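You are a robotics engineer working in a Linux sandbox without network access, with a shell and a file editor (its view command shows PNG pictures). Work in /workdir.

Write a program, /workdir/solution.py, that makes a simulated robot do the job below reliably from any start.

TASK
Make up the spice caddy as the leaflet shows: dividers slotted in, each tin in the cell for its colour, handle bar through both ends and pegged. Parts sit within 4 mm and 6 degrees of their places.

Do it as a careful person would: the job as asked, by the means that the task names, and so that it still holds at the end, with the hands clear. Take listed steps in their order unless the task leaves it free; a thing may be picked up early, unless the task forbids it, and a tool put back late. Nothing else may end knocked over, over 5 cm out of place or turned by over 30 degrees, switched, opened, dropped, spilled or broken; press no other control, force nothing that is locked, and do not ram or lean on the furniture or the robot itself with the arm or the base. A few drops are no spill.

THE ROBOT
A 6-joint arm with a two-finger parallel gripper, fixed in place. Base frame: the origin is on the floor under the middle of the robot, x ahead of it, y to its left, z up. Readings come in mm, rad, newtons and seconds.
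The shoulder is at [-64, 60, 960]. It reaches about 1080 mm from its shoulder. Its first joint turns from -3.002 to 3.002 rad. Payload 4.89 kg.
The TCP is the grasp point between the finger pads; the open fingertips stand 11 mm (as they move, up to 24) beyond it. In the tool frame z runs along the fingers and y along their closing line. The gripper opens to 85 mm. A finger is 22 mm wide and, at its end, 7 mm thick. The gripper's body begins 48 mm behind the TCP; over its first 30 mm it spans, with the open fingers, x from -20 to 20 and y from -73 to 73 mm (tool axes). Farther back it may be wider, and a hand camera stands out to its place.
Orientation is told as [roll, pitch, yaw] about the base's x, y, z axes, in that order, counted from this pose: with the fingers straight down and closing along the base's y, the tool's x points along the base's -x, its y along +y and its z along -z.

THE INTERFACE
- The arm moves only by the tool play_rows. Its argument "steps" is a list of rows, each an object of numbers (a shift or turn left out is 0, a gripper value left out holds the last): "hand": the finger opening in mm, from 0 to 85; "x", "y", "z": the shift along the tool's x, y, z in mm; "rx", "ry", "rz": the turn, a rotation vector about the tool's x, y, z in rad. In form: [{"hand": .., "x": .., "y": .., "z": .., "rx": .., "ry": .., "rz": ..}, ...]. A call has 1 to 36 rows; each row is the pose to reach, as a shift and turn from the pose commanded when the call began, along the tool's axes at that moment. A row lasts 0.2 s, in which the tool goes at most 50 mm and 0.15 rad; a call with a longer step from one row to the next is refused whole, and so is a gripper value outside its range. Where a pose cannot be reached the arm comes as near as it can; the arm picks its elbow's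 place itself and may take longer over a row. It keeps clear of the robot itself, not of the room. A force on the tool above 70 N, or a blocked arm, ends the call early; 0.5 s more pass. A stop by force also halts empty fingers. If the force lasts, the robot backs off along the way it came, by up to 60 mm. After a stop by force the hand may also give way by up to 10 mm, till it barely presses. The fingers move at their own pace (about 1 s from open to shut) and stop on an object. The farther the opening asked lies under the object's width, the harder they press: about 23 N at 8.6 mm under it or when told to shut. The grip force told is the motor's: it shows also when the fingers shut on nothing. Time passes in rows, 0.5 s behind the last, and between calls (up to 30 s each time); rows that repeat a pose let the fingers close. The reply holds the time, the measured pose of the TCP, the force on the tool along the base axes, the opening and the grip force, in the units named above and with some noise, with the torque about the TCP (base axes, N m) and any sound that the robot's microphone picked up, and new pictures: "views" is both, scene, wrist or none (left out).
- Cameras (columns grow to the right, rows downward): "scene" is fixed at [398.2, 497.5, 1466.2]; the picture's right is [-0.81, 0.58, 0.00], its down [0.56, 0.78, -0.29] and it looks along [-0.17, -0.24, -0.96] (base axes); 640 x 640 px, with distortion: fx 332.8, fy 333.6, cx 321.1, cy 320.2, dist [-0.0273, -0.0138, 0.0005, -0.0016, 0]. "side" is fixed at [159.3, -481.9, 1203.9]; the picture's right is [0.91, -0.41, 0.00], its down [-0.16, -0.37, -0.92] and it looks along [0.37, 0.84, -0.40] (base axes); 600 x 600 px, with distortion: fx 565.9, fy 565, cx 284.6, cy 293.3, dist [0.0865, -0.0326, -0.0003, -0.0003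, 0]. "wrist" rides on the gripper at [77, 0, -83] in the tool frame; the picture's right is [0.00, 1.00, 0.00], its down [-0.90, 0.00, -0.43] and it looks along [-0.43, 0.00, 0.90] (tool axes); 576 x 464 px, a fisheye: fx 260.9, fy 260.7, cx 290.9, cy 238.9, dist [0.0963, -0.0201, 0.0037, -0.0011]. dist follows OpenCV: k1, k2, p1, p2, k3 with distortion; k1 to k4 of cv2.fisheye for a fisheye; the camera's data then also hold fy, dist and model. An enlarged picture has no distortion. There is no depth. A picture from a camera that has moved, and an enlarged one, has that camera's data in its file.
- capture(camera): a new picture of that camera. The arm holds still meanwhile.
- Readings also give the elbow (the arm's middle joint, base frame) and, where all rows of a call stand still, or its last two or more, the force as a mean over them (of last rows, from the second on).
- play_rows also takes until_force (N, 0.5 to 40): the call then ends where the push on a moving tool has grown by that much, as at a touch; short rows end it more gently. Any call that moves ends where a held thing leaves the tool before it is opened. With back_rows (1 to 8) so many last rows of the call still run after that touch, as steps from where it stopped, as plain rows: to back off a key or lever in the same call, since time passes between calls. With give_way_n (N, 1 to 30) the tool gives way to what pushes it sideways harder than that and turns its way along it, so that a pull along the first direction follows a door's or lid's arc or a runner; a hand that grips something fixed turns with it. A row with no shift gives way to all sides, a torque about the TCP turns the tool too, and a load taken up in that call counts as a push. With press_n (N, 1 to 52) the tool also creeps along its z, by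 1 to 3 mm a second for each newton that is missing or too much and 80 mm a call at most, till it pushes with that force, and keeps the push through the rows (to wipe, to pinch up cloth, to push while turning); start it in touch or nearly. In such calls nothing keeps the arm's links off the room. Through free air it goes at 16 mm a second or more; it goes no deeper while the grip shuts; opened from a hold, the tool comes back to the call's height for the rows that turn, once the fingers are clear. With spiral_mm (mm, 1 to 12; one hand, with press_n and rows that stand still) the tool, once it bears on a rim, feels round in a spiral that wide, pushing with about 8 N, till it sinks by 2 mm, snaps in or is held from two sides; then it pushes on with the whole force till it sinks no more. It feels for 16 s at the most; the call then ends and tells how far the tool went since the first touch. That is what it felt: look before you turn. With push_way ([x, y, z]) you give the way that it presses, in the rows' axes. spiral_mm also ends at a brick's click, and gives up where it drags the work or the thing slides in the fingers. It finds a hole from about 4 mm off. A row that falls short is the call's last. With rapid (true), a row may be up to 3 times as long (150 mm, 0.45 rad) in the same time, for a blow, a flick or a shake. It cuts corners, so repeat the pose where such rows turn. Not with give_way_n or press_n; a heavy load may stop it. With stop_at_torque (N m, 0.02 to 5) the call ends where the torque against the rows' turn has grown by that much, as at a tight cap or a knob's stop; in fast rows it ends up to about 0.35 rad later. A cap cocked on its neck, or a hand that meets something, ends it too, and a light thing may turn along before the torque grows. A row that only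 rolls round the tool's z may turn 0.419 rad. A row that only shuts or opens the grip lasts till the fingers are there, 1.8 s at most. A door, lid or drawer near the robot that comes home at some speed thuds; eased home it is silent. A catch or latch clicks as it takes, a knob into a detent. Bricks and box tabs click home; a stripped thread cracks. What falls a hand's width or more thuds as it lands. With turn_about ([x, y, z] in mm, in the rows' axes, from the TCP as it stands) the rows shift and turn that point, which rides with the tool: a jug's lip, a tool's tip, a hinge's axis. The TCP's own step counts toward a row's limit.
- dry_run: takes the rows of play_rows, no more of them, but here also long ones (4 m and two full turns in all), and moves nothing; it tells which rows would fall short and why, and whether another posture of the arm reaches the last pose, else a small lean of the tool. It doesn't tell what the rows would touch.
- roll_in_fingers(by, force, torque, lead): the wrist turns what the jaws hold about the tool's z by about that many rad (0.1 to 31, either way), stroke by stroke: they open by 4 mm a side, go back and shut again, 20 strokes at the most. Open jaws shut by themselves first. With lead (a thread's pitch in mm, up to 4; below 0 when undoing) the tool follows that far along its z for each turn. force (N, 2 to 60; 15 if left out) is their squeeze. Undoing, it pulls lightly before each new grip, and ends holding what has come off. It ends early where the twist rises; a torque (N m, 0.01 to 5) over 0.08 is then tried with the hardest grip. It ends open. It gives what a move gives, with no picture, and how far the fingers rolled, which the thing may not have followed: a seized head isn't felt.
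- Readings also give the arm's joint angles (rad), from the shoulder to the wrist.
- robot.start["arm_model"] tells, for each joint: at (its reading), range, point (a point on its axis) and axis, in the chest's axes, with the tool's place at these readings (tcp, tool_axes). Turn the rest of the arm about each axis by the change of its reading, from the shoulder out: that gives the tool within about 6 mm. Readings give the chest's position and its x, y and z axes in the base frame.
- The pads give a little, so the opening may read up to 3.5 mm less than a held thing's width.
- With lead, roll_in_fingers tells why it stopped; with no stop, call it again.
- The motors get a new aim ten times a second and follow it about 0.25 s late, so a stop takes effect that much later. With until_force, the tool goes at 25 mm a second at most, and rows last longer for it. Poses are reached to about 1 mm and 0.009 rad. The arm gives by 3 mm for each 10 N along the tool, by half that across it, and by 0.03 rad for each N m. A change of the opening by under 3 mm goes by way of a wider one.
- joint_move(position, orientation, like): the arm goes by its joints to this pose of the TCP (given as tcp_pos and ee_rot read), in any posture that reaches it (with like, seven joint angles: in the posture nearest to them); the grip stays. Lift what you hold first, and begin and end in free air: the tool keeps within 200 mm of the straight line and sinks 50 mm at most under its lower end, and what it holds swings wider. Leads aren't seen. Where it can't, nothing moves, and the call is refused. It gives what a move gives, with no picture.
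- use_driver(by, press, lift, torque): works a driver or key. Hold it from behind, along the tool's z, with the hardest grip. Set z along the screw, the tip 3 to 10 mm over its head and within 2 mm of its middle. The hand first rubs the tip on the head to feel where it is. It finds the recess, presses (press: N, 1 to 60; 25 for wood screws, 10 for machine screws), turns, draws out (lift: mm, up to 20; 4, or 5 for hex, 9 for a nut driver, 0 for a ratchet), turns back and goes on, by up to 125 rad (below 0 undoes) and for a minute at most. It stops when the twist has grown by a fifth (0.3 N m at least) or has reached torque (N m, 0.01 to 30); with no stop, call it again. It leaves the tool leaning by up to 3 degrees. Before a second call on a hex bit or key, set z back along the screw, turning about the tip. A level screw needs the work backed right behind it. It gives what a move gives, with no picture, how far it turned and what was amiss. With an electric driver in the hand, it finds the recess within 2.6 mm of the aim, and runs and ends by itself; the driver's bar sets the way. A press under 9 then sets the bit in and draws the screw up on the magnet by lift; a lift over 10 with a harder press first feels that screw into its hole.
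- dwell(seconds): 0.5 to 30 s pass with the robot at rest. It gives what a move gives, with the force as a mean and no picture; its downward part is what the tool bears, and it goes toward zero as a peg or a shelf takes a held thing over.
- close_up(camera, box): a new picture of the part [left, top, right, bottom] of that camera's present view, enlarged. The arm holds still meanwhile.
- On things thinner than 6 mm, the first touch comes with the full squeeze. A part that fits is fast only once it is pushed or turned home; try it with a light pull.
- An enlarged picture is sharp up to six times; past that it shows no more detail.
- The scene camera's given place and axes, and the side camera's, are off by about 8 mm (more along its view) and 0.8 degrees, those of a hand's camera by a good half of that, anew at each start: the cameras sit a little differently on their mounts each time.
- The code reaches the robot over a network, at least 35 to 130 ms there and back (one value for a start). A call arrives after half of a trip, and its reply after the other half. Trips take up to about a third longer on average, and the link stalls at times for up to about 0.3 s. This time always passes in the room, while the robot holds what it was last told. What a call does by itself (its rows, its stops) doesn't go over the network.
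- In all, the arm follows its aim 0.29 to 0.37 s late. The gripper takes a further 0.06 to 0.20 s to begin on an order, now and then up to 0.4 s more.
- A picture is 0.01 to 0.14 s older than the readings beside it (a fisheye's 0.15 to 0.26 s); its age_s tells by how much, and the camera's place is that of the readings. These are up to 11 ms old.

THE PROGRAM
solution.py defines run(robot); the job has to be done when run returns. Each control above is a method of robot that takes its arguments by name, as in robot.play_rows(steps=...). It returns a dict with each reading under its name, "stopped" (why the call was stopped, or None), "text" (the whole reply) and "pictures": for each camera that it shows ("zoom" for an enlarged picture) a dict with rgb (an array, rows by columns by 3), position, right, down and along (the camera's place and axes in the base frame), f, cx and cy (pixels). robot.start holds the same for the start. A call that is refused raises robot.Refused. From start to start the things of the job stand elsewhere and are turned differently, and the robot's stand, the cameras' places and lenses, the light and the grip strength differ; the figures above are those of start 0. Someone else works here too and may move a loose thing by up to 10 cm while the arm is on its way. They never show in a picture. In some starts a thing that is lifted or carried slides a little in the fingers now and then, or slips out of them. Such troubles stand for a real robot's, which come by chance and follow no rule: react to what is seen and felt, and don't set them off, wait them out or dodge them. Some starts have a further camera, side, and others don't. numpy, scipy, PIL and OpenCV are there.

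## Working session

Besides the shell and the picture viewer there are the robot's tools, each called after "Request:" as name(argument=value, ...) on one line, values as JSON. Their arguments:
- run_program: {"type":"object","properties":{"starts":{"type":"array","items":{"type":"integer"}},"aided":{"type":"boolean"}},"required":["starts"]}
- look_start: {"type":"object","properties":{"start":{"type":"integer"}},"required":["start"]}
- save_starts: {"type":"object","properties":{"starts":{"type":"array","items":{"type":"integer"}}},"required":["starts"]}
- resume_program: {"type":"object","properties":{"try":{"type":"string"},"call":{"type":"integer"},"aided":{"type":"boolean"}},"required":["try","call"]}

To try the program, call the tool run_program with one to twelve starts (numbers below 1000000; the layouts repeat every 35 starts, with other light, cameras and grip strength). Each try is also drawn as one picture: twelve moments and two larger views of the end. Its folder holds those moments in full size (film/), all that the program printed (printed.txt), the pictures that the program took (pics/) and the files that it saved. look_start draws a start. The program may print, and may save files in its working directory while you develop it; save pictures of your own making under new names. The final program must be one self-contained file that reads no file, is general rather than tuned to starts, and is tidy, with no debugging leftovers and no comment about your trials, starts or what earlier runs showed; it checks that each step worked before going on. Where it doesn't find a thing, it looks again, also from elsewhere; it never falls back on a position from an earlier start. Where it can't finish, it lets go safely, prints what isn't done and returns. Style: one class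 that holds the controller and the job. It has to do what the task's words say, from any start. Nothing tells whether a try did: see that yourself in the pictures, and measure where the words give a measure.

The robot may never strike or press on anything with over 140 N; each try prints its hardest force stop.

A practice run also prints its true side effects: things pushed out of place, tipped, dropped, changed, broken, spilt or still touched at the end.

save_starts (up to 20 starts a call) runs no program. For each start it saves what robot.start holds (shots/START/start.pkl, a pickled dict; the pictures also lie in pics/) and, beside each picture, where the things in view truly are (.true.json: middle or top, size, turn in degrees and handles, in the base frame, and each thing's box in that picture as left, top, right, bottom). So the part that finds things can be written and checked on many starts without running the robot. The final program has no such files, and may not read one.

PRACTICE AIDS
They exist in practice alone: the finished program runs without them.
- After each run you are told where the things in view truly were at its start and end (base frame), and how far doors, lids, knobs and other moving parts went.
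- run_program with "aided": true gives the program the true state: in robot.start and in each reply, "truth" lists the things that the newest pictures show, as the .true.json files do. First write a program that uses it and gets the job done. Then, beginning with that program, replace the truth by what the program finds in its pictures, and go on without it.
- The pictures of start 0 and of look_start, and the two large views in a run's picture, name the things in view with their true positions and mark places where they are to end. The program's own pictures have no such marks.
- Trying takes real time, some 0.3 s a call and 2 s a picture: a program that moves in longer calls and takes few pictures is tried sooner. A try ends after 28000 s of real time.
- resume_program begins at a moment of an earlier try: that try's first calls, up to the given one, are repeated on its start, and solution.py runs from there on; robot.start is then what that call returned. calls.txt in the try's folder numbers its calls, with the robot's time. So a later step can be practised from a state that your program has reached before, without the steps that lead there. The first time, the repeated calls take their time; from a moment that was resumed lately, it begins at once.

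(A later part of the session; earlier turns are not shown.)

```bash
cd /workdir; cat src/m_arm.py src/n_track.py
```

```text
class Trouble(Exception):
    """A step did not go as it should."""


class CaddyMaker:
    """Controls the robot and does the job."""

    def __init__(self, robot):
        self.robot = robot
        self.lens = make_view(robot.start['pictures']['wrist'])
        self.base = pose(np.add(robot.start['chest position'], robot.start['arm_model']['point'][0]))
        self.work = pose()          # the work frame in the base frame
        self.mount = pose()         # the wrist camera's true pose in its told one
        self.trim = pose()          # the tool's pose by the camera's readings, in the one by its own
        self.cast = np.ones(3)      # the colour that grey has in the wrist pictures
        self.bench = []
        self.caddy = None           # the caddy's pose
        self.parts = []
        self.held = None
        self.in_hand = pose()       # the held part's pose in the tool frame
        self.reply = robot.start
        self.aim = self.reading     # the commanded pose, in the base frame

    # ------------------------------------------------------------ readings and reach

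    @property
    def reading(self):
        return pose(self.reply['tcp_pos'], Rotation.from_euler('xyz', self.reply['ee_rot']).as_matrix() @ TOOL_DOWN)

    @property
    def tool(self):
        return inverse(self.work) @ self.reading @ self.trim

    @property
    def joints(self):
        return np.delete(self.reply['joint angles'], 2)

    @property
    def opening(self):
        return float(np.clip(self.reply['gripper_width'], 0, 85))

    @property
    def force(self):
        return self.work[:3, :3].T @ self.reply['force']

    def solve(self, tool):
        return arm_joints(inverse(self.base) @ self.work @ tool)

    def tool_at(self, joints):
        return inverse(self.work) @ self.base @ arm_links(joints)[0]

    def homeward(self, point):
        return unit((apply(inverse(self.work), self.base[:3, 3]) - point) * [1, 1, 0])

    def obstacles(self, *but):
        others = [part for part in self.parts if part.pose is not None and all(part is not p for p in (self.held, *but))]
        caddy = [] if self.caddy is None else moved(CADDY, self.caddy)
        return self.bench + caddy + [body for part in others for body in part_solids(part)]

    def room(self, joints, solids, opening, load=None):
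        """The least distance of arm, hand and load from the solids."""
        origin = inverse(self.work) @ self.base
        tool, spine = arm_links(joints)
        skin = hand_skin(round(opening)) if load is None else np.vstack([hand_skin(round(opening)), load])
        return min(clearance(apply(origin @ tool, skin), solids),
                   clearance(apply(origin, spine), solids, ARM_RADIUS + 30) - ARM_RADIUS)

    # ------------------------------------------------------------ moving

    def play(self, poses, hand=None, **options):
        """Moves through the poses, one per row; tells whether the move ran to its end."""
        for first in range(0, len(poses), 36):
            targets = [self.work @ target @ inverse(self.trim) for target in poses[first:first + 36]]
            steps = [inverse(self.aim) @ target for target in targets]
            rows = [dict(zip(('x', 'y', 'z', 'rx', 'ry', 'rz'), map(float, [*step[:3, 3], *rotvec(step[:3, :3])])))
                    for step in steps]
            if hand is not None:
                rows = [dict(row, hand=float(hand)) for row in rows]
            before, self.reply = self.opening, self.robot.play_rows(steps=rows, **options)
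            stop = str(self.reply['stopped'] or '')
            if not stop:
                self.aim = blend(targets[-1], self.reading, 0.2 * (np.linalg.norm(self.force) < 2.5))
            elif "row's line" in stop:
                passed = [step for a, b in zip([self.aim, *targets], targets) for step in line(a, b, 0.2, 0.002)]
                self.aim = min(passed, key=lambda step: np.hypot(*np.multiply(gap(step, self.reading), (1, 60))))
            else:
                self.aim = self.reading
            if self.held and (self.opening < before - 3.5 or 'left the tool' in stop):
                part, self.held = self.held, None
                part.pose = self.tool @ self.in_hand
                raise self.lose(part, 'it slipped out of the fingers')
            if stop:
                return False
        return True

    def grip(self, opening):
        self.reply = self.robot.play_rows(steps=[{'hand': float(np.clip(opening, 0, 85))}] * 2)
        if self.reply['stopped']:
            self.aim = self.reading

    def feel(self, targets, force):
        """Moves straight from pose to pose unless something pushes back; tells whether it arrived."""
        corners = [inverse(self.work) @ self.aim @ self.trim, *targets]
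        return self.play([step for a, b in zip(corners, targets) for step in line(a, b, 7, 0.04)], until_force=force)

    def raised(self, tool, height):
        """Joint angles for the pose at that height, drawn toward the robot as far as its reach demands."""
        for pull in range(0, 500, 20):
            joints = self.solve(shifted(tool, max(height - tool[2, 3], 0) * Z + pull * self.homeward(tool[:3, 3])))
            if joints is not None:
                return joints
        return None

    def rows_through(self, corners):
        """Joint angles, one set per row, for a smooth move that rounds the given corners."""
        path = np.array(corners)
        for _ in range(4):
            cuts = np.stack([0.75 * path[:-1] + 0.25 * path[1:], 0.25 * path[:-1] + 0.75 * path[1:]], 1)
            path = np.vstack([path[0], cuts.reshape(-1, 6), path[-1]])
        poses = [arm_links(joints)[0] for joints in path]
        rows = np.cumsum([0] + [max(np.divide(gap(a, b), (42, 0.12))) + 1e-6 for a, b in zip(poses, poses[1:])])
        ramp = np.arange(int(rows[-1]) + 4) + 0.5
        speeds = np.minimum(np.minimum(ramp, ramp[::-1]) / 3, 1)
        stations = np.cumsum(speeds) / speeds.sum() * rows[-1]
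        return np.column_stack([np.interp(stations, rows, column) for column in path.T])

    def travel(self, target, hand=None):
        """Moves to a pose by a way that keeps clear of everything known."""
        start, goal = self.joints, self.solve(target)
        if goal is None:
            raise Trouble('a pose is out of reach')
        solids, opening = self.obstacles(), max(self.opening, hand or 0)
        load = apply(self.in_hand, self.held.shape.skin) if self.held else None
        ends = [(self.tool_at(joints), self.room(joints, solids, opening, load)) for joints in (start, goal)]

        def clear(joints, caution):
            tool = self.tool_at(joints)
            needed = min(22, *(room - 2 + caution * gap(tool, end)[0] for end, room in ends))
            return self.room(joints, solids, opening, load) >= needed

        top = max(self.tool[2, 3], target[2, 3])
        ways = [(0, 0), *itertools.product((1, 2), (30, 90, 160, 240))]
        for caution, (repeats, rise) in itertools.product((0.12, 0.03, 0.0), ways):
            vias = [self.raised(end, min(top + rise, max(top, 400))) for end, _ in ends for _ in range(repeats)]
            if all(via is not None for via in vias):
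                rows = self.rows_through([start, *vias, goal])
                if all(clear(joints, caution) for joints in np.vstack([rows, (rows[1:] + rows[:-1]) / 2])):
                    if not self.play([self.tool_at(joints) for joints in rows] + [target] * 2, hand):
                        raise Trouble(f"a move was stopped: {self.reply['stopped']}")
                    return
        raise Trouble('no clear way was found')

    # ------------------------------------------------------------ looking

    def picture(self, points=None):
        """A wrist picture; given points, a close-up that takes them in."""
        if points is None:
            picture = self.robot.capture(camera='wrist')['pictures']['wrist']
        else:
            size = np.array(self.lens.rgb.shape[1::-1])
            pixels = np.clip(project(self.lens, points, self.tool @ CAMERA @ self.mount), 0, size)
            half = np.clip(np.ptp(pixels, axis=0).max() / 2, 48, 180)
            middle = np.clip((pixels.min(0) + pixels.max(0)) / 2, half, size - half)
            box = [int(value) for value in (*(middle - half), *(middle + half))]
            picture = self.robot.close_up(camera='wrist', box=box)['pictures']['zoom']
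        view = make_view(picture)
        view.pose, view.cast = inverse(self.work) @ view.told @ self.mount, self.cast
        self.trim = inverse(self.reading) @ view.told @ inverse(CAMERA)
        mask_hand(view, self.opening, self.mount, 2.5)
        return view

    def look(self, target, radius, earlier=(), distance=250, rather=Z):
        """Takes a close-up of a place, from a direction unlike those of the earlier views."""
        solids = self.obstacles()
        blinds = [body for body in solids if clearance(target[None], [body]) > 12]
        spots = target + np.array([0.5 * min(radius, 40) * heading(a) for a in around(6)])
        load = apply(self.in_hand, self.held.shape.skin) if self.held else None
        options = []
        for tilt, bearing in [(0, 0), *itertools.product((0.25, 0.5, 0.75, 1.0), around(12))]:
            lean = turn(heading(bearing), tilt)
            eye = target + distance * lean[:, 2]
            cost = 4 * np.linalg.norm(lean[:, 2] - rather) ** 2 + 6 * hidden(spots, eye, blinds).mean()
            cost += sum(3 * np.exp(-(np.linalg.norm(unit(view.pose[:3, 3] - target) - lean[:, 2]) / 0.4) ** 2)
                        for view in earlier)
            for yaw in around(8):
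                rotation = lean @ turn(Z, yaw) @ turn(Y, CAMERA_PITCH - 0.25) @ TOOL_DOWN
                joints = self.solve(pose(eye - rotation @ CAMERA_PLACE, rotation))
                if joints is not None and joints[2] > 0.3:
                    options.append((cost + 0.3 * abs(joints - self.joints).max() + 0.1 * abs(joints[5]), joints))
        for _, joints in sorted(options, key=lambda option: option[0]):
            if self.room(joints, solids, self.opening, load) >= 25 and self.tool_at(joints)[2, 3] > 125:
                self.travel(self.tool_at(joints))
                return self.picture(target + radius * np.vstack([np.eye(3), -np.eye(3)]) @ self.tool[:3, :3].T)
        raise Trouble('a place cannot be looked at')

    def find_caddy(self):
        """Sets the work frame from a wrist picture taken high over the table."""
        guess = find_mat(make_view(self.robot.start['pictures']['scene']))
        bearing = np.arctan2(*(guess[1::-1, 3] - self.base[1::-1, 3]))
        self.play(line(self.tool, shifted(self.tool, (MAT_HEIGHT + 400 - self.tool[2, 3]) * Z), 40))
        for angle in (bearing, bearing + 0.2, 0.0, 0.5, -0.5):
            place = self.base[:3, 3] * [1, 1, 0] + 520 * heading(angle) + (MAT_HEIGHT + 460) * Z
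            self.travel(pose(place, turn(Z, angle / 2) @ turn(Y, -0.15) @ TOOL_DOWN), 85)
            view = self.picture()
            work, _, fit = calibrate([view], find_mat(view), (12, 8, 5, 3))
            if fit > 0.4:
                self.work, self.bench, self.caddy = work, bench_solids(), pose()
                return view
        raise Trouble('the caddy was not found')

    def survey(self):
        """Close-ups that show each part of the table from several sides."""
        views = []
        for x, y in ((-130, -370), (90, -370), (30, -110), (-130, -125), (-130, 125), (30, 110), (90, 370), (-130, 370)):
            here = []
            for _ in range(3):
                here.append(self.look(np.array([x, y, 30.0]), 175, here, 400))
            views += here
        return views

    # ------------------------------------------------------------ keeping track of things

    def take_stock(self, views, area=(-290, 300, -560, 560)):
        """Gives the parts whose places are unknown those that the pictures show."""
        for kind in ('tin', 'bar', 'long divider', 'short divider', 'peg'):
            wanted = [part for part in self.parts if part.kind == kind and part.pose is None]
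            seen = wanted and sightings(views, SHAPES[kind], {part.colour for part in wanted}, area, self.obstacles(),
                                        10 + len(wanted))
            if seen:
                costs = [[10 * colour_error(sighting.rgb, part.colour) ** 2 - 2 * sighting.fit
                          + (gap(sighting.pose, part.seat)[0] / 3000) ** 2 for sighting in seen] for part in wanted]
                for row, column in zip(*linear_sum_assignment(costs)):
                    wanted[row].pose = seen[column].pose
                    note('found', wanted[row].name, seen[column].pose[:3, 3], seen[column].pose[:3, 2], round(seen[column].fit, 2), round(colour_error(seen[column].rgb, wanted[row].colour), 2), len(seen))

    def get_bearings(self):
        """Finds the caddy, calibrates the wrist camera and finds the parts."""
        overview = self.find_caddy()
        views = self.survey()
        self.work, self.mount, fit = calibrate([overview, *views], self.work, (14, 10, 7, 5, 3, 2, 1.5, 1, 1))
        note('calib', six(self.work), six(self.mount), round(fit, 2))
        if fit < 0.5:
            raise Trouble('the wrist camera could not be calibrated')
        self.bench += find_leaflet([overview, *views])
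        mat = plane_grid(np.add(MAT, (10, -10, 10, -10)), 25, 0.0).reshape(-1, 3)
        grey = colour_seen(views, np.hstack([mat, np.tile(Z, (len(mat), 1))]), pose(), self.obstacles())
        self.cast[:] = grey / grey.mean()
        self.parts = kit()
        self.take_stock(views)

    def search(self, part):
        """Looks for a part round where it was last, then all over the table."""
        views = []
        if part.last is not None:
            x, y = part.last[:2]
            for count in (2, 2):
                for _ in range(count):
                    views.append(self.look(np.array([x, y, 30.0]), 170, views, 380))
                self.take_stock(views, (x - 160, x + 160, y - 160, y + 160))
                if part.pose is not None:
                    return
        self.take_stock(views + self.survey())
        if part.pose is None:
            raise Trouble('it was not found')

    def lose(self, part, why):
        part.last, part.pose, part.done = part.pose[:3, 3], None, False
        return Trouble(why)

    def track_caddy(self, view):
        """Follows the caddy, which stands loose on the mat, and all that is in it."""
        solids = self.obstacles() + (moved(self.held.shape.bodies, self.tool @ self.in_hand) if self.held else [])
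        place, fit = fit_shape([view], lambda eye: CADDY_OUTLINE, self.caddy, (4, 2.5, 1.5, 1), [2, 2, 0.4, 0, 0, 0.01], solids)
        note('caddy', six(place), round(fit, 2))
        if fit > 0.4:
            for part in self.parts:
                if part.done:
                    part.pose = place @ inverse(self.caddy) @ part.pose
            self.caddy = place

    def close_up(self, part):
        """A close-up of a part and a little of what is round it."""
        return self.picture(apply(part.pose, part.shape.skin + 12 * np.sign(part.shape.skin)))

    def measure(self, part, views, spread):
        """Corrects a part's pose from pictures; tells whether they show it near where it should be."""
        reaches = part.shape.detail * np.array([2, 1.4, 1, 0.6, 0.4, 0.3])
        place, fit = max((fit_shape(views, part.shape.outline, part.pose, reaches[first:], spread, self.obstacles(part))
                          for first in (0, 3)), key=lambda result: result[1])
        note('measure', part.name, place[:3, 3] - part.pose[:3, 3], six(place @ inverse(part.pose))[3:], round(fit, 2))
        if fit > 0.45:
            part.pose = place
        return fit > 0.45

    def check_hold(self):
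        """Makes sure that the part is still in the fingers, and sees how it sits there."""
        part, tool = self.held, self.tool
        part.pose = tool @ self.in_hand
        view = self.close_up(part)
        tool = self.tool
        reaches = part.shape.detail * np.array([4, 3, 2, 1.4, 1, 0.6, 0.4, 0.3])
        unmoved, *slid = (fit_shape([view], part.shape.outline, tool @ self.in_hand, reaches[first:],
                                    [slide, 0.5, slide, 0.002, slide / 60, 0.003], self.obstacles(), tool @ pose(12 * Z))
                          for first, slide in ((5, 0.15), (3, 2), (0, 5)))
        place, fit = max([unmoved] + [result for result in slid if result[1] > unmoved[1] + 0.05],
                         key=lambda result: result[1])
        note('in hand', part.name, six(inverse(tool) @ place @ inverse(self.in_hand)), round(unmoved[1], 2), round(fit, 2), self.opening)
        if fit > 0.45:
            self.in_hand = inverse(tool) @ place
```

```bash
cd /workdir; cat src/p_plan.py src/q_job.py; cat w/dev.py; cat w/mk.sh; cat w/lib.py; cat w/t19.py; cat w/t12.py
```

```text
    # ------------------------------------------------------------ choosing grasps

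    def effort(self, stages, solids, limit):
        """How awkward a series of tool poses, each with its opening, is; infinite where it exceeds the limit."""
        total = 0.0
        for tool, opening in stages:
            joints = self.solve(tool)
            if joints is None or tool[2, 2] > -0.25:
                return np.inf
            posture = 10 * max(0, 0.5 - joints[2]) + 0.05 * joints[5] ** 2 + 2 * (1 + tool[2, 2])
            room = self.room(joints, solids, opening) if posture < limit else 0
            total = max(total, posture + max(0, 10 - room) ** 2 / 8)
            if room < 1.5 or total >= limit:
                return np.inf
        return total

    def best_pick(self, part, way, solids, limit):
        """The least awkward grasp that holds a part in a given way."""
        best = Record(cost=limit, tool=None)
        for angle, (play, extra) in itertools.product(part.shape.turns, ((16, 0), (8, 2.5))):
            tool, opening = part.pose @ pose(rotation=turn(Z, angle)) @ way.tool, min(85, way.width + play)
            stages = [(tool, way.width), *((tool @ pose(-back * Z), opening) for back in (0, 25, HOVER)),
                      (shifted(tool, 40 * Z), way.width)]
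            cost = extra + self.effort(stages, solids, best.cost - extra)
            if cost < best.cost:
                best = Record(cost=cost, tool=tool, opening=opening, width=way.width, angle=angle, way=way)
        return best

    def best_put(self, part, way, routes, solids, limit):
        """The least awkward of the routes, and of the part's turns on it, to put down a part held in a given way."""
        best = Record(cost=limit, route=None)
        for route, angle in itertools.product(routes, part.shape.turns):
            route = [place @ pose(rotation=turn(Z, angle)) for place in route]
            tools = [place @ way.tool for place in route[::-1]]
            stages = [(tools[0] @ pose(-back * Z), way.width + RELEASE) for back in (0, 25, HOVER)]
            carried = ((tool, way.width) for a, b in zip(tools, tools[1:]) for tool in line(a, b, 25, 0.2))
            cost = self.effort(itertools.chain(stages, carried), solids, best.cost)
            if cost < best.cost:
                best = Record(cost=cost, route=route)
        return best

    def plan(self, part, routes, holds=None, limit=40.0):
        """The best grasp for taking a part along one of the routes, and that route; None if there is none."""
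        solids, best = self.obstacles(part), None
        for way in sorted(holds or part.shape.holds, key=lambda way: way.cost):
            pick = self.best_pick(part, way, solids, limit - way.cost)
            if pick.tool is not None:
                put = self.best_put(part, way, routes, solids, limit - way.cost - pick.cost)
                if put.route is not None:
                    limit = way.cost + pick.cost + put.cost
                    best = Record(pick=pick, route=put.route, cost=limit)
        return best

    def free_spots(self, part):
        """A few open places on the mat where a part can be put down to take a new grip."""
        solids = [body for body in self.obstacles(part) if body.high[2] > 5]
        spots = []
        for spot in plane_grid(np.add(MAT, (40, -39, 40, -39)), 20, 0.0).reshape(-1, 3):
            joints = self.solve(pose(spot + 90 * Z, TOOL_DOWN))
            if joints is not None and 0.9 < joints[2] < 2.4 and clearance(spot[None] + 6 * Z, solids, 50) > 40:
                spots.append((clearance(spot[None] + 80 * Z, solids, 90) - np.linalg.norm(spot) / 20, spot))
        chosen = []
        for _, spot in sorted(spots, key=lambda option: -option[0]):
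            if all(np.linalg.norm(spot - other) > 90 for other in chosen):
                chosen.append(spot)
        return chosen[:4]

    def plan_upright(self, part):
        """A plan that stands a tin in an open place."""
        return self.plan(part, [[pose(spot + z * Z) for z in (75, 52, 40)] for spot in self.free_spots(part)])

    def plan_nearer(self, part):
        """A plan that lays a tin down where, and turned so that, it can be stood up."""
        for spot, swing in itertools.product(self.free_spots(part), (0.0, 0.6, -0.6, 1.2, -1.2)):
            lying = pose(spot + 21.7 * Z, axis_frame(turn(Z, swing) @ self.homeward(spot)))
            if clearance(apply(lying, part.shape.skin), [body for body in self.obstacles(part) if body.high[2] > 5]) < 12:
                continue
            with supposing(part, lying):
                onward = self.plan_upright(part)
            if onward and onward.cost < 9:
                return self.plan(part, [[shifted(lying, rise * Z) for rise in (35, 12, 0)]], part.shape.side_holds)
        return None

    # ------------------------------------------------------------ handling parts

    def withdraw(self, opening):
        """Opens the fingers and draws the hand back along itself."""
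        self.grip(opening)
        self.held = None
        target = self.tool @ pose(-HOVER * Z)
        self.play(line(self.tool, target, 12) + [target] * 2)

    def grasp(self, part, pick):
        """Takes hold of a part after a last look at it; tells False if that look calls for a new plan."""
        self.travel(pick.tool @ pose(-HOVER * Z), pick.opening)
        planned = part.pose
        if not self.measure(part, [self.close_up(part)], [5, 5, 0.4, 0.003, 0.003, 0.05]):
            raise self.lose(part, 'it is no longer where it was')
        tool = part.pose @ inverse(planned) @ pick.tool
        if gap(tool, pick.tool)[0] > 3 or gap(tool, pick.tool)[1] > 0.04:
            return False
        if not self.feel([tool @ pose(-40 * Z), tool], 4):
            self.withdraw(pick.opening)
            raise self.lose(part, 'the fingers met something on their way to it')
        self.grip(pick.width - 12)
        note('grasp', part.name, six(inverse(tool) @ self.tool), self.opening, self.force)
        if not -4.5 < self.opening - pick.width < 2.5:
            self.withdraw(pick.opening)
            raise self.lose(part, 'the fingers did not close on it')
        self.held = part
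        self.in_hand = pose((inverse(self.tool) @ tool)[:3, 3] * [1, 0, 1]) @ inverse(pick.way.tool)
        return True

    def guide(self, route, force, beyond=0.0):
        """Feels the held part along a route, and on by `beyond`; tells by how much it stopped short of the end."""
        direction = unit(route[-1][:3, 3] - route[-2][:3, 3])
        tools = [place @ inverse(self.in_hand) for place in (*route[:-1], shifted(route[-1], beyond * direction))]
        short = np.inf
        for _ in range(3):
            arrived = self.feel(tools, force)
            note('guide', six(inverse(route[-1]) @ self.tool @ self.in_hand), self.force, arrived)
            before, short = short, (tools[-1] - self.tool)[:3, 3] @ direction - beyond
            if arrived or short < 1.5 or short > before - 1.5:
                break
            tools = [tool for tool in tools if (tool - self.tool)[:3, 3] @ direction > -1]
        return short

    def carry_out(self, part, plan, seating=False):
        """Picks a part up and puts it down at the end of the plan's route."""
        note('plan', part.name, round(plan.cost, 1), 'hold', six(plan.pick.way.tool @ pose(rotation=TOOL_DOWN)), plan.pick.opening, 'to', plan.route[-1][:3, 3])
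        planned = self.seat_of(part) if seating else pose()
        if not self.grasp(part, plan.pick):
            return
        self.play(line(self.tool, shifted(self.tool, 40 * Z), 8))
        self.travel(plan.route[0] @ inverse(self.in_hand))
        self.guide(plan.route[:2], 4)
        for _ in range(4):
            self.check_hold()
            route = plan.route[1:]
            if seating:
                self.track_caddy(self.picture())
                route = [self.seat_of(part) @ inverse(planned) @ place for place in route]
            if self.guide(route, 12 if 'divider' in part.kind else 6, 0 if part.kind == 'bar' else 3) < 6:
                break
            self.feel([route[-2] @ inverse(self.in_hand), route[0] @ inverse(self.in_hand)], 15)
        else:
            raise Trouble('it does not go in')
        part.pose = self.tool @ self.in_hand
        self.withdraw(plan.pick.width + RELEASE)
        self.inspect(part)

    def inspect(self, part):
        if not self.measure(part, [self.close_up(part)], [3, 3, 1, 0.02, 0.02, 0.02]):
            raise self.lose(part, 'it is not where it was put')

    # ------------------------------------------------------------ the job

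    def seat_of(self, part):
        """Where a part belongs; a peg goes by the bar's hole."""
        seat = self.caddy @ part.seat
        if part.kind != 'peg':
            return seat
        bar = next(other for other in self.parts if other.kind == 'bar')
        holes = apply(bar.pose, [(-PEG_HOLE, 0, 0), (PEG_HOLE, 0, 0)])
        return pose([*min(holes, key=lambda hole: np.linalg.norm(hole - seat[:3, 3]))[:2], seat[2, 3]], seat[:3, :3])

    def loose(self, part):
        return part.pose is not None and not part.done

    def seated(self, part):
        error = inverse(self.caddy @ part.seat) @ part.pose
        if np.linalg.norm(error[:3, 3]) < 30: note('seated?', part.name, error[:3, 3], error[:2, 2] * 57)
        return np.linalg.norm(error[:3, 3]) < (1.8 if part.kind == 'bar' else 3.0) and error[2, 2] > np.cos(0.08)

    def routes_in(self, part):
        """The ways to a part's seat: where careful moving begins, where the last look is taken, and on to the end."""
        seat = self.seat_of(part)
        if part.kind == 'long divider':
            return [[shifted(seat @ pose(rotation=turn(Z, side * yaw)), rise * Z)
                     for yaw, rise in ((0.35, 110), (0.35, 43), (0, 43), (0, 0))] for side in (1, -1)]
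        if part.kind == 'bar':
            return [[seat @ pose(side * back * X) for back in (385, 358, 153)] for side in (1, -1)]
        if part.kind == 'short divider':
            return [[shifted(turned(seat, turn(seat[:3, 1], dip), apply(seat, -18 * Z)), seat[:3, :3] @ [x, 0, rise])
                     for x, rise, dip in ((0, 70, 0), (-2, 46, 0.07), (-2, 35, 0.07), (1, 35, 0.07), (1, 34.5, 0.07),
                                          (1.3, 30, 0), (0, 26, 0), (0, 0, 0))]]
        rises = (105, 90, 45, 0) if part.kind == 'tin' else (60, 33, 0)
        return [[shifted(seat, rise * Z) for rise in rises]]

    def threaded(self, bar):
        """Whether the bar passes through one of the caddy's holes."""
        holes = apply(inverse(bar.pose) @ self.caddy, [(0, side * (END_IN + END_OUT) / 2, HOLE_Z) for side in (1, -1)])
        return (abs(holes) < BAR / 2).all(1).any()

    def draw_through(self, bar):
        """Takes the threaded bar near its leading end and draws it through the second hole to its seat."""
        seat = self.seat_of(bar)
        if seat[:3, 0] @ bar.pose[:3, 0] < 0:
            seat = seat @ pose(rotation=turn(Z, np.pi))
        behind = (inverse(seat) @ bar.pose)[0, 3]
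        route = [seat @ pose(behind * X), seat]
        solids, options = self.obstacles(bar), []
        for x, tilt, angle in itertools.product((120, 90, 60), (0, -0.3, 0.3), around(2)):
            way = hold((120 - x) / 15 + 5 * abs(tilt), (-np.sign(behind) * np.cos(angle) * x, 0, 0), 5.5, 16, tilt)
            tools = [place @ pose(rotation=turn(Z, angle)) @ way.tool for place in (bar.pose, seat)]
            cost = way.cost + self.effort([(tool @ pose(-back * Z), 30) for tool in tools for back in (0, HOVER)], solids, 40)
            options.append(Record(cost=cost, tool=tools[0], opening=30, width=16, angle=angle, way=way))
        pick = min(options, key=lambda option: option.cost)
        note('draw', behind, pick.cost)
        if np.isinf(pick.cost):
            raise Trouble('it cannot be reached')
        if self.grasp(bar, pick):
            self.guide([place @ pose(rotation=turn(Z, pick.angle)) for place in route], 8)
            bar.pose = self.tool @ self.in_hand
            self.withdraw(30)
            self.inspect(bar)

    def advance(self, part):
        """Takes a part one move nearer to its seat."""
        if part.kind == 'bar':
            part.pose = max(part.pose, part.pose @ END_FOR_END, key=lambda place: place[2, 2])
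            if self.threaded(part):
                return self.draw_through(part)
        plan = self.plan(part, self.routes_in(part), limit=8 if part.kind == 'tin' and not part.staged else 40)
        for twin in self.parts:
            if (twin.kind, twin.colour) == (part.kind, part.colour) and twin is not part and self.loose(twin):
                part.pose, twin.pose = twin.pose, part.pose
                easier = self.plan(part, self.routes_in(part), limit=plan.cost - 1 if plan else 40)
                if not easier:
                    part.pose, twin.pose = twin.pose, part.pose
                plan = easier or plan
        if plan:
            return self.carry_out(part, plan, seating=True)
        if part.kind == 'tin':
            plan = self.plan_upright(part)
            part.staged = True
            if abs(part.pose[2, 2]) < 0.5 and not (plan and plan.cost < 10):
                plan = self.plan_nearer(part) or plan
        if not plan:
            raise Trouble('no way to take it was found')
        self.carry_out(part, plan)

    def fit_in(self, part):
        for _ in range(7):
            try:
                if part.pose is None:
                    self.search(part)
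                if not self.seated(part):
                    self.advance(part)
                part.done = self.seated(part)
                if part.done:
                    return
            except Trouble as trouble:
                note('TROUBLE', part.name, trouble)
                print(f'{part.name}: {trouble}')
                if self.held or 'found' in str(trouble):
                    raise
        raise Trouble(f'the {part.name} could not be fitted')

    def make_up(self):
        self.get_bearings()
        for part in self.parts:
            if not part.done:
                self.fit_in(part)


def run(robot):
    CaddyMaker(robot).make_up()

import pickle as _pk, time as _tm, traceback as _tb, copy as _cp, base64 as _b64, zlib as _zl
np.set_printoptions(precision=1,suppress=True,linewidth=200)
def six(t): return np.r_[t[:3,3],rotvec(t[:3,:3])*1000]
_LOG=[]; _F=[None]; _ST={}; _RESUME=None
def note(*a):
    print(f'[{len(_LOG)}]',*a,file=_F[0],flush=True)
def _strip(o): return dict(o,pictures={k:{a:b for a,b in c.items() if a!='rgb'} for k,c in (o.get('pictures') or {}).items()})
def _snap(j):
    d={k:v for k,v in vars(j).items() if k not in ('robot','parts','held','reply','lens','get_bearings')}
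    d['parts']=[{k:v for k,v in vars(p).items() if k!='shape'} for p in j.parts]; d['reply']=_strip(j.reply)
    d['lens']={k:v for k,v in vars(j.lens).items() if k not in ('rgb','lab','usable')}; d['lensshape']=j.lens.rgb.shape
    return _cp.deepcopy(d)
def _restore(d,robot):
    j=CaddyMaker.__new__(CaddyMaker); d=_cp.deepcopy(d); vars(j).update(d); j.robot=robot; j.held=None
    j.parts=[Record(**{**vars(k),**p}) for k,p in zip(kit(),d['parts'])]; j.lens=Record(rgb=np.zeros(d['lensshape']),**d['lens'])
    return j
_adv=CaddyMaker.advance
def _advance(self,part,*a,**k):
    _ST[len(_LOG)]=_snap(self); return _adv(self,part,*a,**k)
CaddyMaker.advance=_advance
class Logged:
    def __init__(s,robot): s.r=robot; s.start=robot.start; s.Refused=robot.Refused
    def __getattr__(s,name):
        def call(**kw):
            o=getattr(s.r,name)(**kw)
            _LOG.append((name,kw,_strip(o)))
            return o
        return call
_run=run
def run(robot):
    _F[0]=open('notes.txt','w'); t=_tm.time()
    try:
        if _RESUME:
            j=_restore(_pk.loads(_zl.decompress(_b64.b64decode(_RESUME))),Logged(robot)); j.reply=robot.start; j.aim=j.aim if gap(j.aim,j.reading)[0]<2 else j.reading; j.get_bearings=lambda:None; j.make_up()
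        else: _run(Logged(robot))
    except Exception: note(_tb.format_exc()[-600:]); print(_tb.format_exc().strip().split("\n")[-1])
    finally: _pk.dump(dict(start=robot.start,log=_LOG,states=_ST),open('log.pkl','wb'))
    print('calls',len(_LOG),'real',round(_tm.time()-t),'cpu',round(_tm.process_time()))
#!/bin/bash
cd /workdir
if [ "$1" = final ]; then cat src/[a-z]_*.py | grep -v -E '(^|[ :])note\(' > solution.py; else cat src/[a-z]_*.py w/dev.py $1 > solution.py; fi
python3 -c "import solution" && wc -l solution.py
import os; os.environ['OPENBLAS_NUM_THREADS']='1'
import glob,time
from ld import *
import os
_s=''.join(open(f).read() for f in sorted(glob.glob('/workdir/src/[a-z]_*.py'))); _f='/tmp/all%d.py'%os.getpid(); open(_f,'w').write(_s); exec(compile(_s,_f,'exec'))
def twork(i):
    T,O,R,a=truth(i); return pose(O+R@[120,0,0],R)
def draw(v,P,k=2,im=None,col=(0,255,0)):
    if im is None: im=cv2.resize((v.rgb[...,::-1]*255).astype(np.uint8),None,fx=k,fy=k,interpolation=cv2.INTER_CUBIC)
    for u in (project(v,P)+.5)*k-.5:
        if abs(u).max()<5000: cv2.circle(im,(int(round(u[0]*4)),int(round(u[1]*4))),4,col,-1,cv2.LINE_AA,2)
    return im
def wv(c,w=85):
    v=make_view(c); mask_hand(v,w,np.eye(4),6); return v
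def six(t): return np.r_[t[:3,3],rotvec(t[:3,:3])*1000]
def survey(i,names=('survey','high')):
    C=pickle.load(open('/workdir/w/calib.pkl','rb')); w,m=C[i]; V=[]
    for l in load(i)['log']:
        if l['name'] in names:
            v=make_view(l['pic']); mask_hand(v,85,m,3); v.pose=inverse(w)@v.told@m; V.append(v)
    T=[dict(t,p=apply(inverse(w),t['centre'])) for t in truth(i)[0]]
    return V,T
def runlog(d):
    d='/workdir/runs/'+d; D=pickle.load(open(d+'/log.pkl','rb'))
    F=iter([f for f in sorted(glob.glob(d+'/pics/*.png'),key=lambda f:int(f.split('/')[-1].split('_')[0])) if '/000_' not in f])
    for n,kw,o in D['log']:
        for k,c in o['pictures'].items(): c['file']=next(F,None)
    return D
def withrgb(c): return dict(c,rgb=cv2.imread(c['file'])[...,::-1])
SV=['006_start2']+['007_start%d'%i for i in (1,21,33,26,4,16,20)]
def zsurvey(d,n=25):
    D=runlog(d); w,m=pickle.load(open(f'/workdir/runs/{d}/calib.pkl','rb')); V=[]
    for _,kw,o in D['log']:
        for c in o['pictures'].values():
            if len(V)<n: v=make_view(withrgb(c)); mask_hand(v,85,m,3); v.pose=inverse(w)@v.told@m; V.append(v)
    T=[dict(t,p=apply(inverse(w),t['centre'])) for t in truth(int(d.split('start')[1]))[0]]
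    return V[1:],T
np.set_printoptions(precision=1,suppress=True,linewidth=200)
def note(*a): print(*a)
def state(d,n=None):
    import copy
    D=runlog(d); S=D['states']; n=max(k for k in S if n is None or k<=n); d=copy.deepcopy(S[n])
    j=CaddyMaker.__new__(CaddyMaker); vars(j).update(d); j.held=None; j.D=D; j.n=n
    j.parts=[Record(**{**vars(k),**p}) for k,p in zip(kit(),d['parts'])]; j.lens=Record(rgb=np.zeros(d['lensshape']),**d['lens'])
    return j
def viewat(j,n):
    """view of call n (1-based count as in notes)"""
    o=j.D['log'][n-1][2]; v=make_view(withrgb(list(o['pictures'].values())[0])); v.pose=inverse(j.work)@v.told@j.mount; v.cast=j.cast
    w=[x[2]['gripper_width'] for x in j.D['log'][:n] if 'gripper_width' in x[2]][-1]; mask_hand(v,min(max(w,0),85),j.mount,2.5); return v
def P(j,name): return next(p for p in j.parts if name in p.name)
from lib import *
import re,sys
def cases(ds,kinds):
  for d in ds:
    L=open(f'/workdir/runs/{d}/notes.txt').read().split('\n'); first=False
    for l in L:
        m=re.match(r'\[(\d+)\] plan (.*?) [\d.]+ hold \[(.*?)\]',l)
        if m: n0=int(m[1]); h=np.array(m[3].split(),float); way=pose(h[:3],turn(h[3:]/1000)@TOOL_DOWN)
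        m=re.match(r'\[(\d+)\] grasp (.*?) \[(.*?)\]',l)
        if m: g=np.array(m[3].split(),float); ih=pose(-g[:3]*[1,0,1])@inverse(way); ng=int(m[1]); first=True
        m=re.match(r'\[(\d+)\] in hand (.*?) \[',l)
        if m and first and any(k in m[2] for k in kinds):
            first=False; j=state(d,n0); n=int(m[1]); p=P(j,m[2]); j.reply=j.D['log'][ng-1][2]; sag=-j.tool[2,:3]
            j.reply=j.D['log'][n-2][2]; j.held=p; yield d,n,j,p,viewat(j,n),ih,sag
def closeness(v,shape,place,S):
    e=find_edges(v,place,shape.outline(apply(inverse(place),v.pose[:3,3])),0.8,S); return np.exp(-(misfit(e,place)/e.blur/2)**2).sum()/(e.tried+8)
if __name__=='__main__':
  for d,n,j,p,v,ih,sag in cases([x.split('/')[-1] for x in sorted(glob.glob('../runs/016*'))],sys.argv[1:]):
    t=j.tool; S=j.obstacles(); sc=[]
    for s in range(-2,21,2):
        pl,f=fit_shape([v],p.shape.outline,t@pose(s*sag)@ih,(1.5,1,.7),[.3,.5,.3,.002,.003,.004],S,t@pose(12*Z)); sc.append(closeness(v,p.shape,pl,S))
    print(d[9:],n,p.name[:5],round(np.arcsin(sag[0]),1),2*np.argmax(sc)-2,' '.join('%d'%(100*x) for x in sc[1::2]),round(max(sc)-sc[1],2))
from lib import *
import os
def setup(i):
    st=pickle.load(open(f'/workdir/shots/{i}/start.pkl','rb')); j=CaddyMaker(Record(start=st)); j.work=twork(i); j.caddy=pose()
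    if not os.path.exists(f'lf{i}.tmp'):
        V=[make_view(st['pictures'][k]) for k in ('scene','side')]
        for v in V: calibrate([v],j.work,(20,14,10,7,5,3))
        pickle.dump(find_leaflet(V),open(f'lf{i}.tmp','wb'))
    j.bench=bench_solids()+pickle.load(open(f'lf{i}.tmp','rb')); j.parts=kit(); T=truth(i)[0]
    for p in j.parts:
        if 'divider' in p.kind: p.pose=p.seat
        elif p.kind!='peg':
            t=[t for t in T if t['name'].split()[0]==p.name.split()[0]][0]; R=turn(Z,np.radians(t['yaw']))
            if p.kind=='tin' and t['tilt']>45: R=R@turn(X,np.pi/2)@turn(Z,np.pi/2)
            p.pose=inverse(j.work)@pose(t['centre'],R)
    return j
if __name__=='__main__':
 for i in range(int(sys.argv[1]),35,2):
    j=setup(i); out=[]; t=time.time()
    for p in j.parts:
        if p.kind!='tin': continue
        ly=p.pose[2,2]<.5; P=p.pose
        for f in [pose(),END_FOR_END][:1+ly]:
            p.pose=P@f; a=j.plan(p,[[shifted(p.seat,h*Z) for h in (92,45,0)]],limit=12); r=np.hypot(*(apply(j.work,p.pose[:3,3])-[60,0,0])[:2])
            if a is None or a.cost>6:
                def opts():
                    b=j.plan_upright(p)
                    if b and b.cost<10: return 'ok'
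                    c=j.plan_nearer(p) if ly else None
                    return (b or c) and f"{b and round(b.cost)}/{c and (round(c.cost),c.pick.width)}"
                o=opts()
                if not o:
                    o='NONE'
                    for q in j.parts:
                        if q is not p and q.pose is not None and gap(q.pose,p.pose)[0]<200:
                            with supposing(q,None): x=opts()
                            if x: o=f'without {q.colour} {x}'; break
                if o!='ok': out.append(f"{p.colour}{'-LY'*int(ly)} r{r:.0f} {o};".replace('None','-'))
        p.pose=p.seat
    print(i,round(time.time()-t),*out,flush=True)
```

```bash
cd /workdir; grep -n -A24 '^def sightings' src_v1/d_parts.py; cat w/ed.py w/x2.py w/n.sh; grep -h ' grasp ' runs/016_start43/notes.txt | sed 's/\[[^]]*\] *//g' | tr '\n' ';'
```

```text
187:def sightings(views, shape, colours, area, solids, count):
188-    """Where the pictures show parts of a shape in one of the colours, the surest first."""
189-    def likely(place, overlap, tolerance):
190-        if clearance(place[None, :3, 3], solids) < 1 or clearance(apply(place, shape.skin), solids) < -overlap:
191-            return False
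192-        rgb = colour_seen(showing(views, shape, place), shape.paint, place, solids)
193-        return min(colour_error(rgb, name) for name in colours) < tolerance
194-
195-    found, reaches = [], shape.detail * np.array([3, 2, 1.4, 1, 0.6, 0.4])
196-    for resting in shape.rests:
197-        for guess in itertools.islice((g for g in guesses(views, shape, resting, area) if likely(g, 14, 0.4)), count):
198-            seen = showing(views, shape, guess)
199-            place, fit = max((fit_shape(seen, shape.outline, start, reaches, [5, 5, 5, 0.03, 0.03, 0.03], solids)
200-                              for start in (guess, guess @ END_FOR_END) if start[2, 2] > -0.5),
201-                             key=lambda result: result[1])
202-            if fit > 0.55 and likely(place, 5, 0.33):
203-                found.append(Record(pose=place, fit=fit, rgb=colour_seen(seen, shape.paint, place, solids), shape=shape))
204-    distinct = []
205-    for sighting in sorted(found, key=lambda sighting: -sighting.fit):
206-        if all(clearance(apply(sighting.pose, shape.skin * 0.7), part_solids(other)) > 0 for other in distinct):
207-            distinct.append(sighting)
208-    return distinct
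209-
210-
211-def kit():
def sub(f,a,b):
    f='/workdir/src/'+f+'.py'; s=open(f).read(); assert s.count(a)==1,(f,a,s.count(a)); open(f,'w').write(s.replace(a,b))
def between(f,a,b,new):
    f='/workdir/src/'+f+'.py'; s=open(f).read(); i=s.index(a); k=s.index(b,i) if b else len(s); open(f,'w').write(s[:i]+new+s[k:])
_fi=CaddyMaker.fit_in
def _fit_in(self,part):
    try: _fi(self,part)
    except Trouble:
        if self.held: raise
CaddyMaker.fit_in=_fit_in
#!/bin/bash
tr -s ' ' < /workdir/runs/$1/notes.txt | sed -e 's/\[ /[/g' -e 's/ \]/]/g' -e 's/\. / /g' -e 's/\.\]/]/g' -e 's/-0\([] ]\)/0\1/g' -e 's/stopped in row [0-9]*: the force.*/F/' | cut -c1-140
grasp short divider 1 4.8 ;grasp short divider 2 4.7 ;grasp short divider 3 4.9 ;grasp short divider 4 4.6 ;grasp long divider 4.7 ;grasp black tin 43.6 ;grasp green tin 44.1 ;grasp pink tin 44.3 ;grasp white tin 44.1 ;grasp blue tin 44.1 ;grasp red tin 44.0 ;grasp yellow tin 43.9 ;grasp purple tin 43.4 ;grasp orange tin 43.0 ;grasp teal tin 44.1 ;grasp handle bar 15.8 ;grasp handle bar 16.2 ;grasp right peg 13.6 ;grasp left peg 14.0 ;
```

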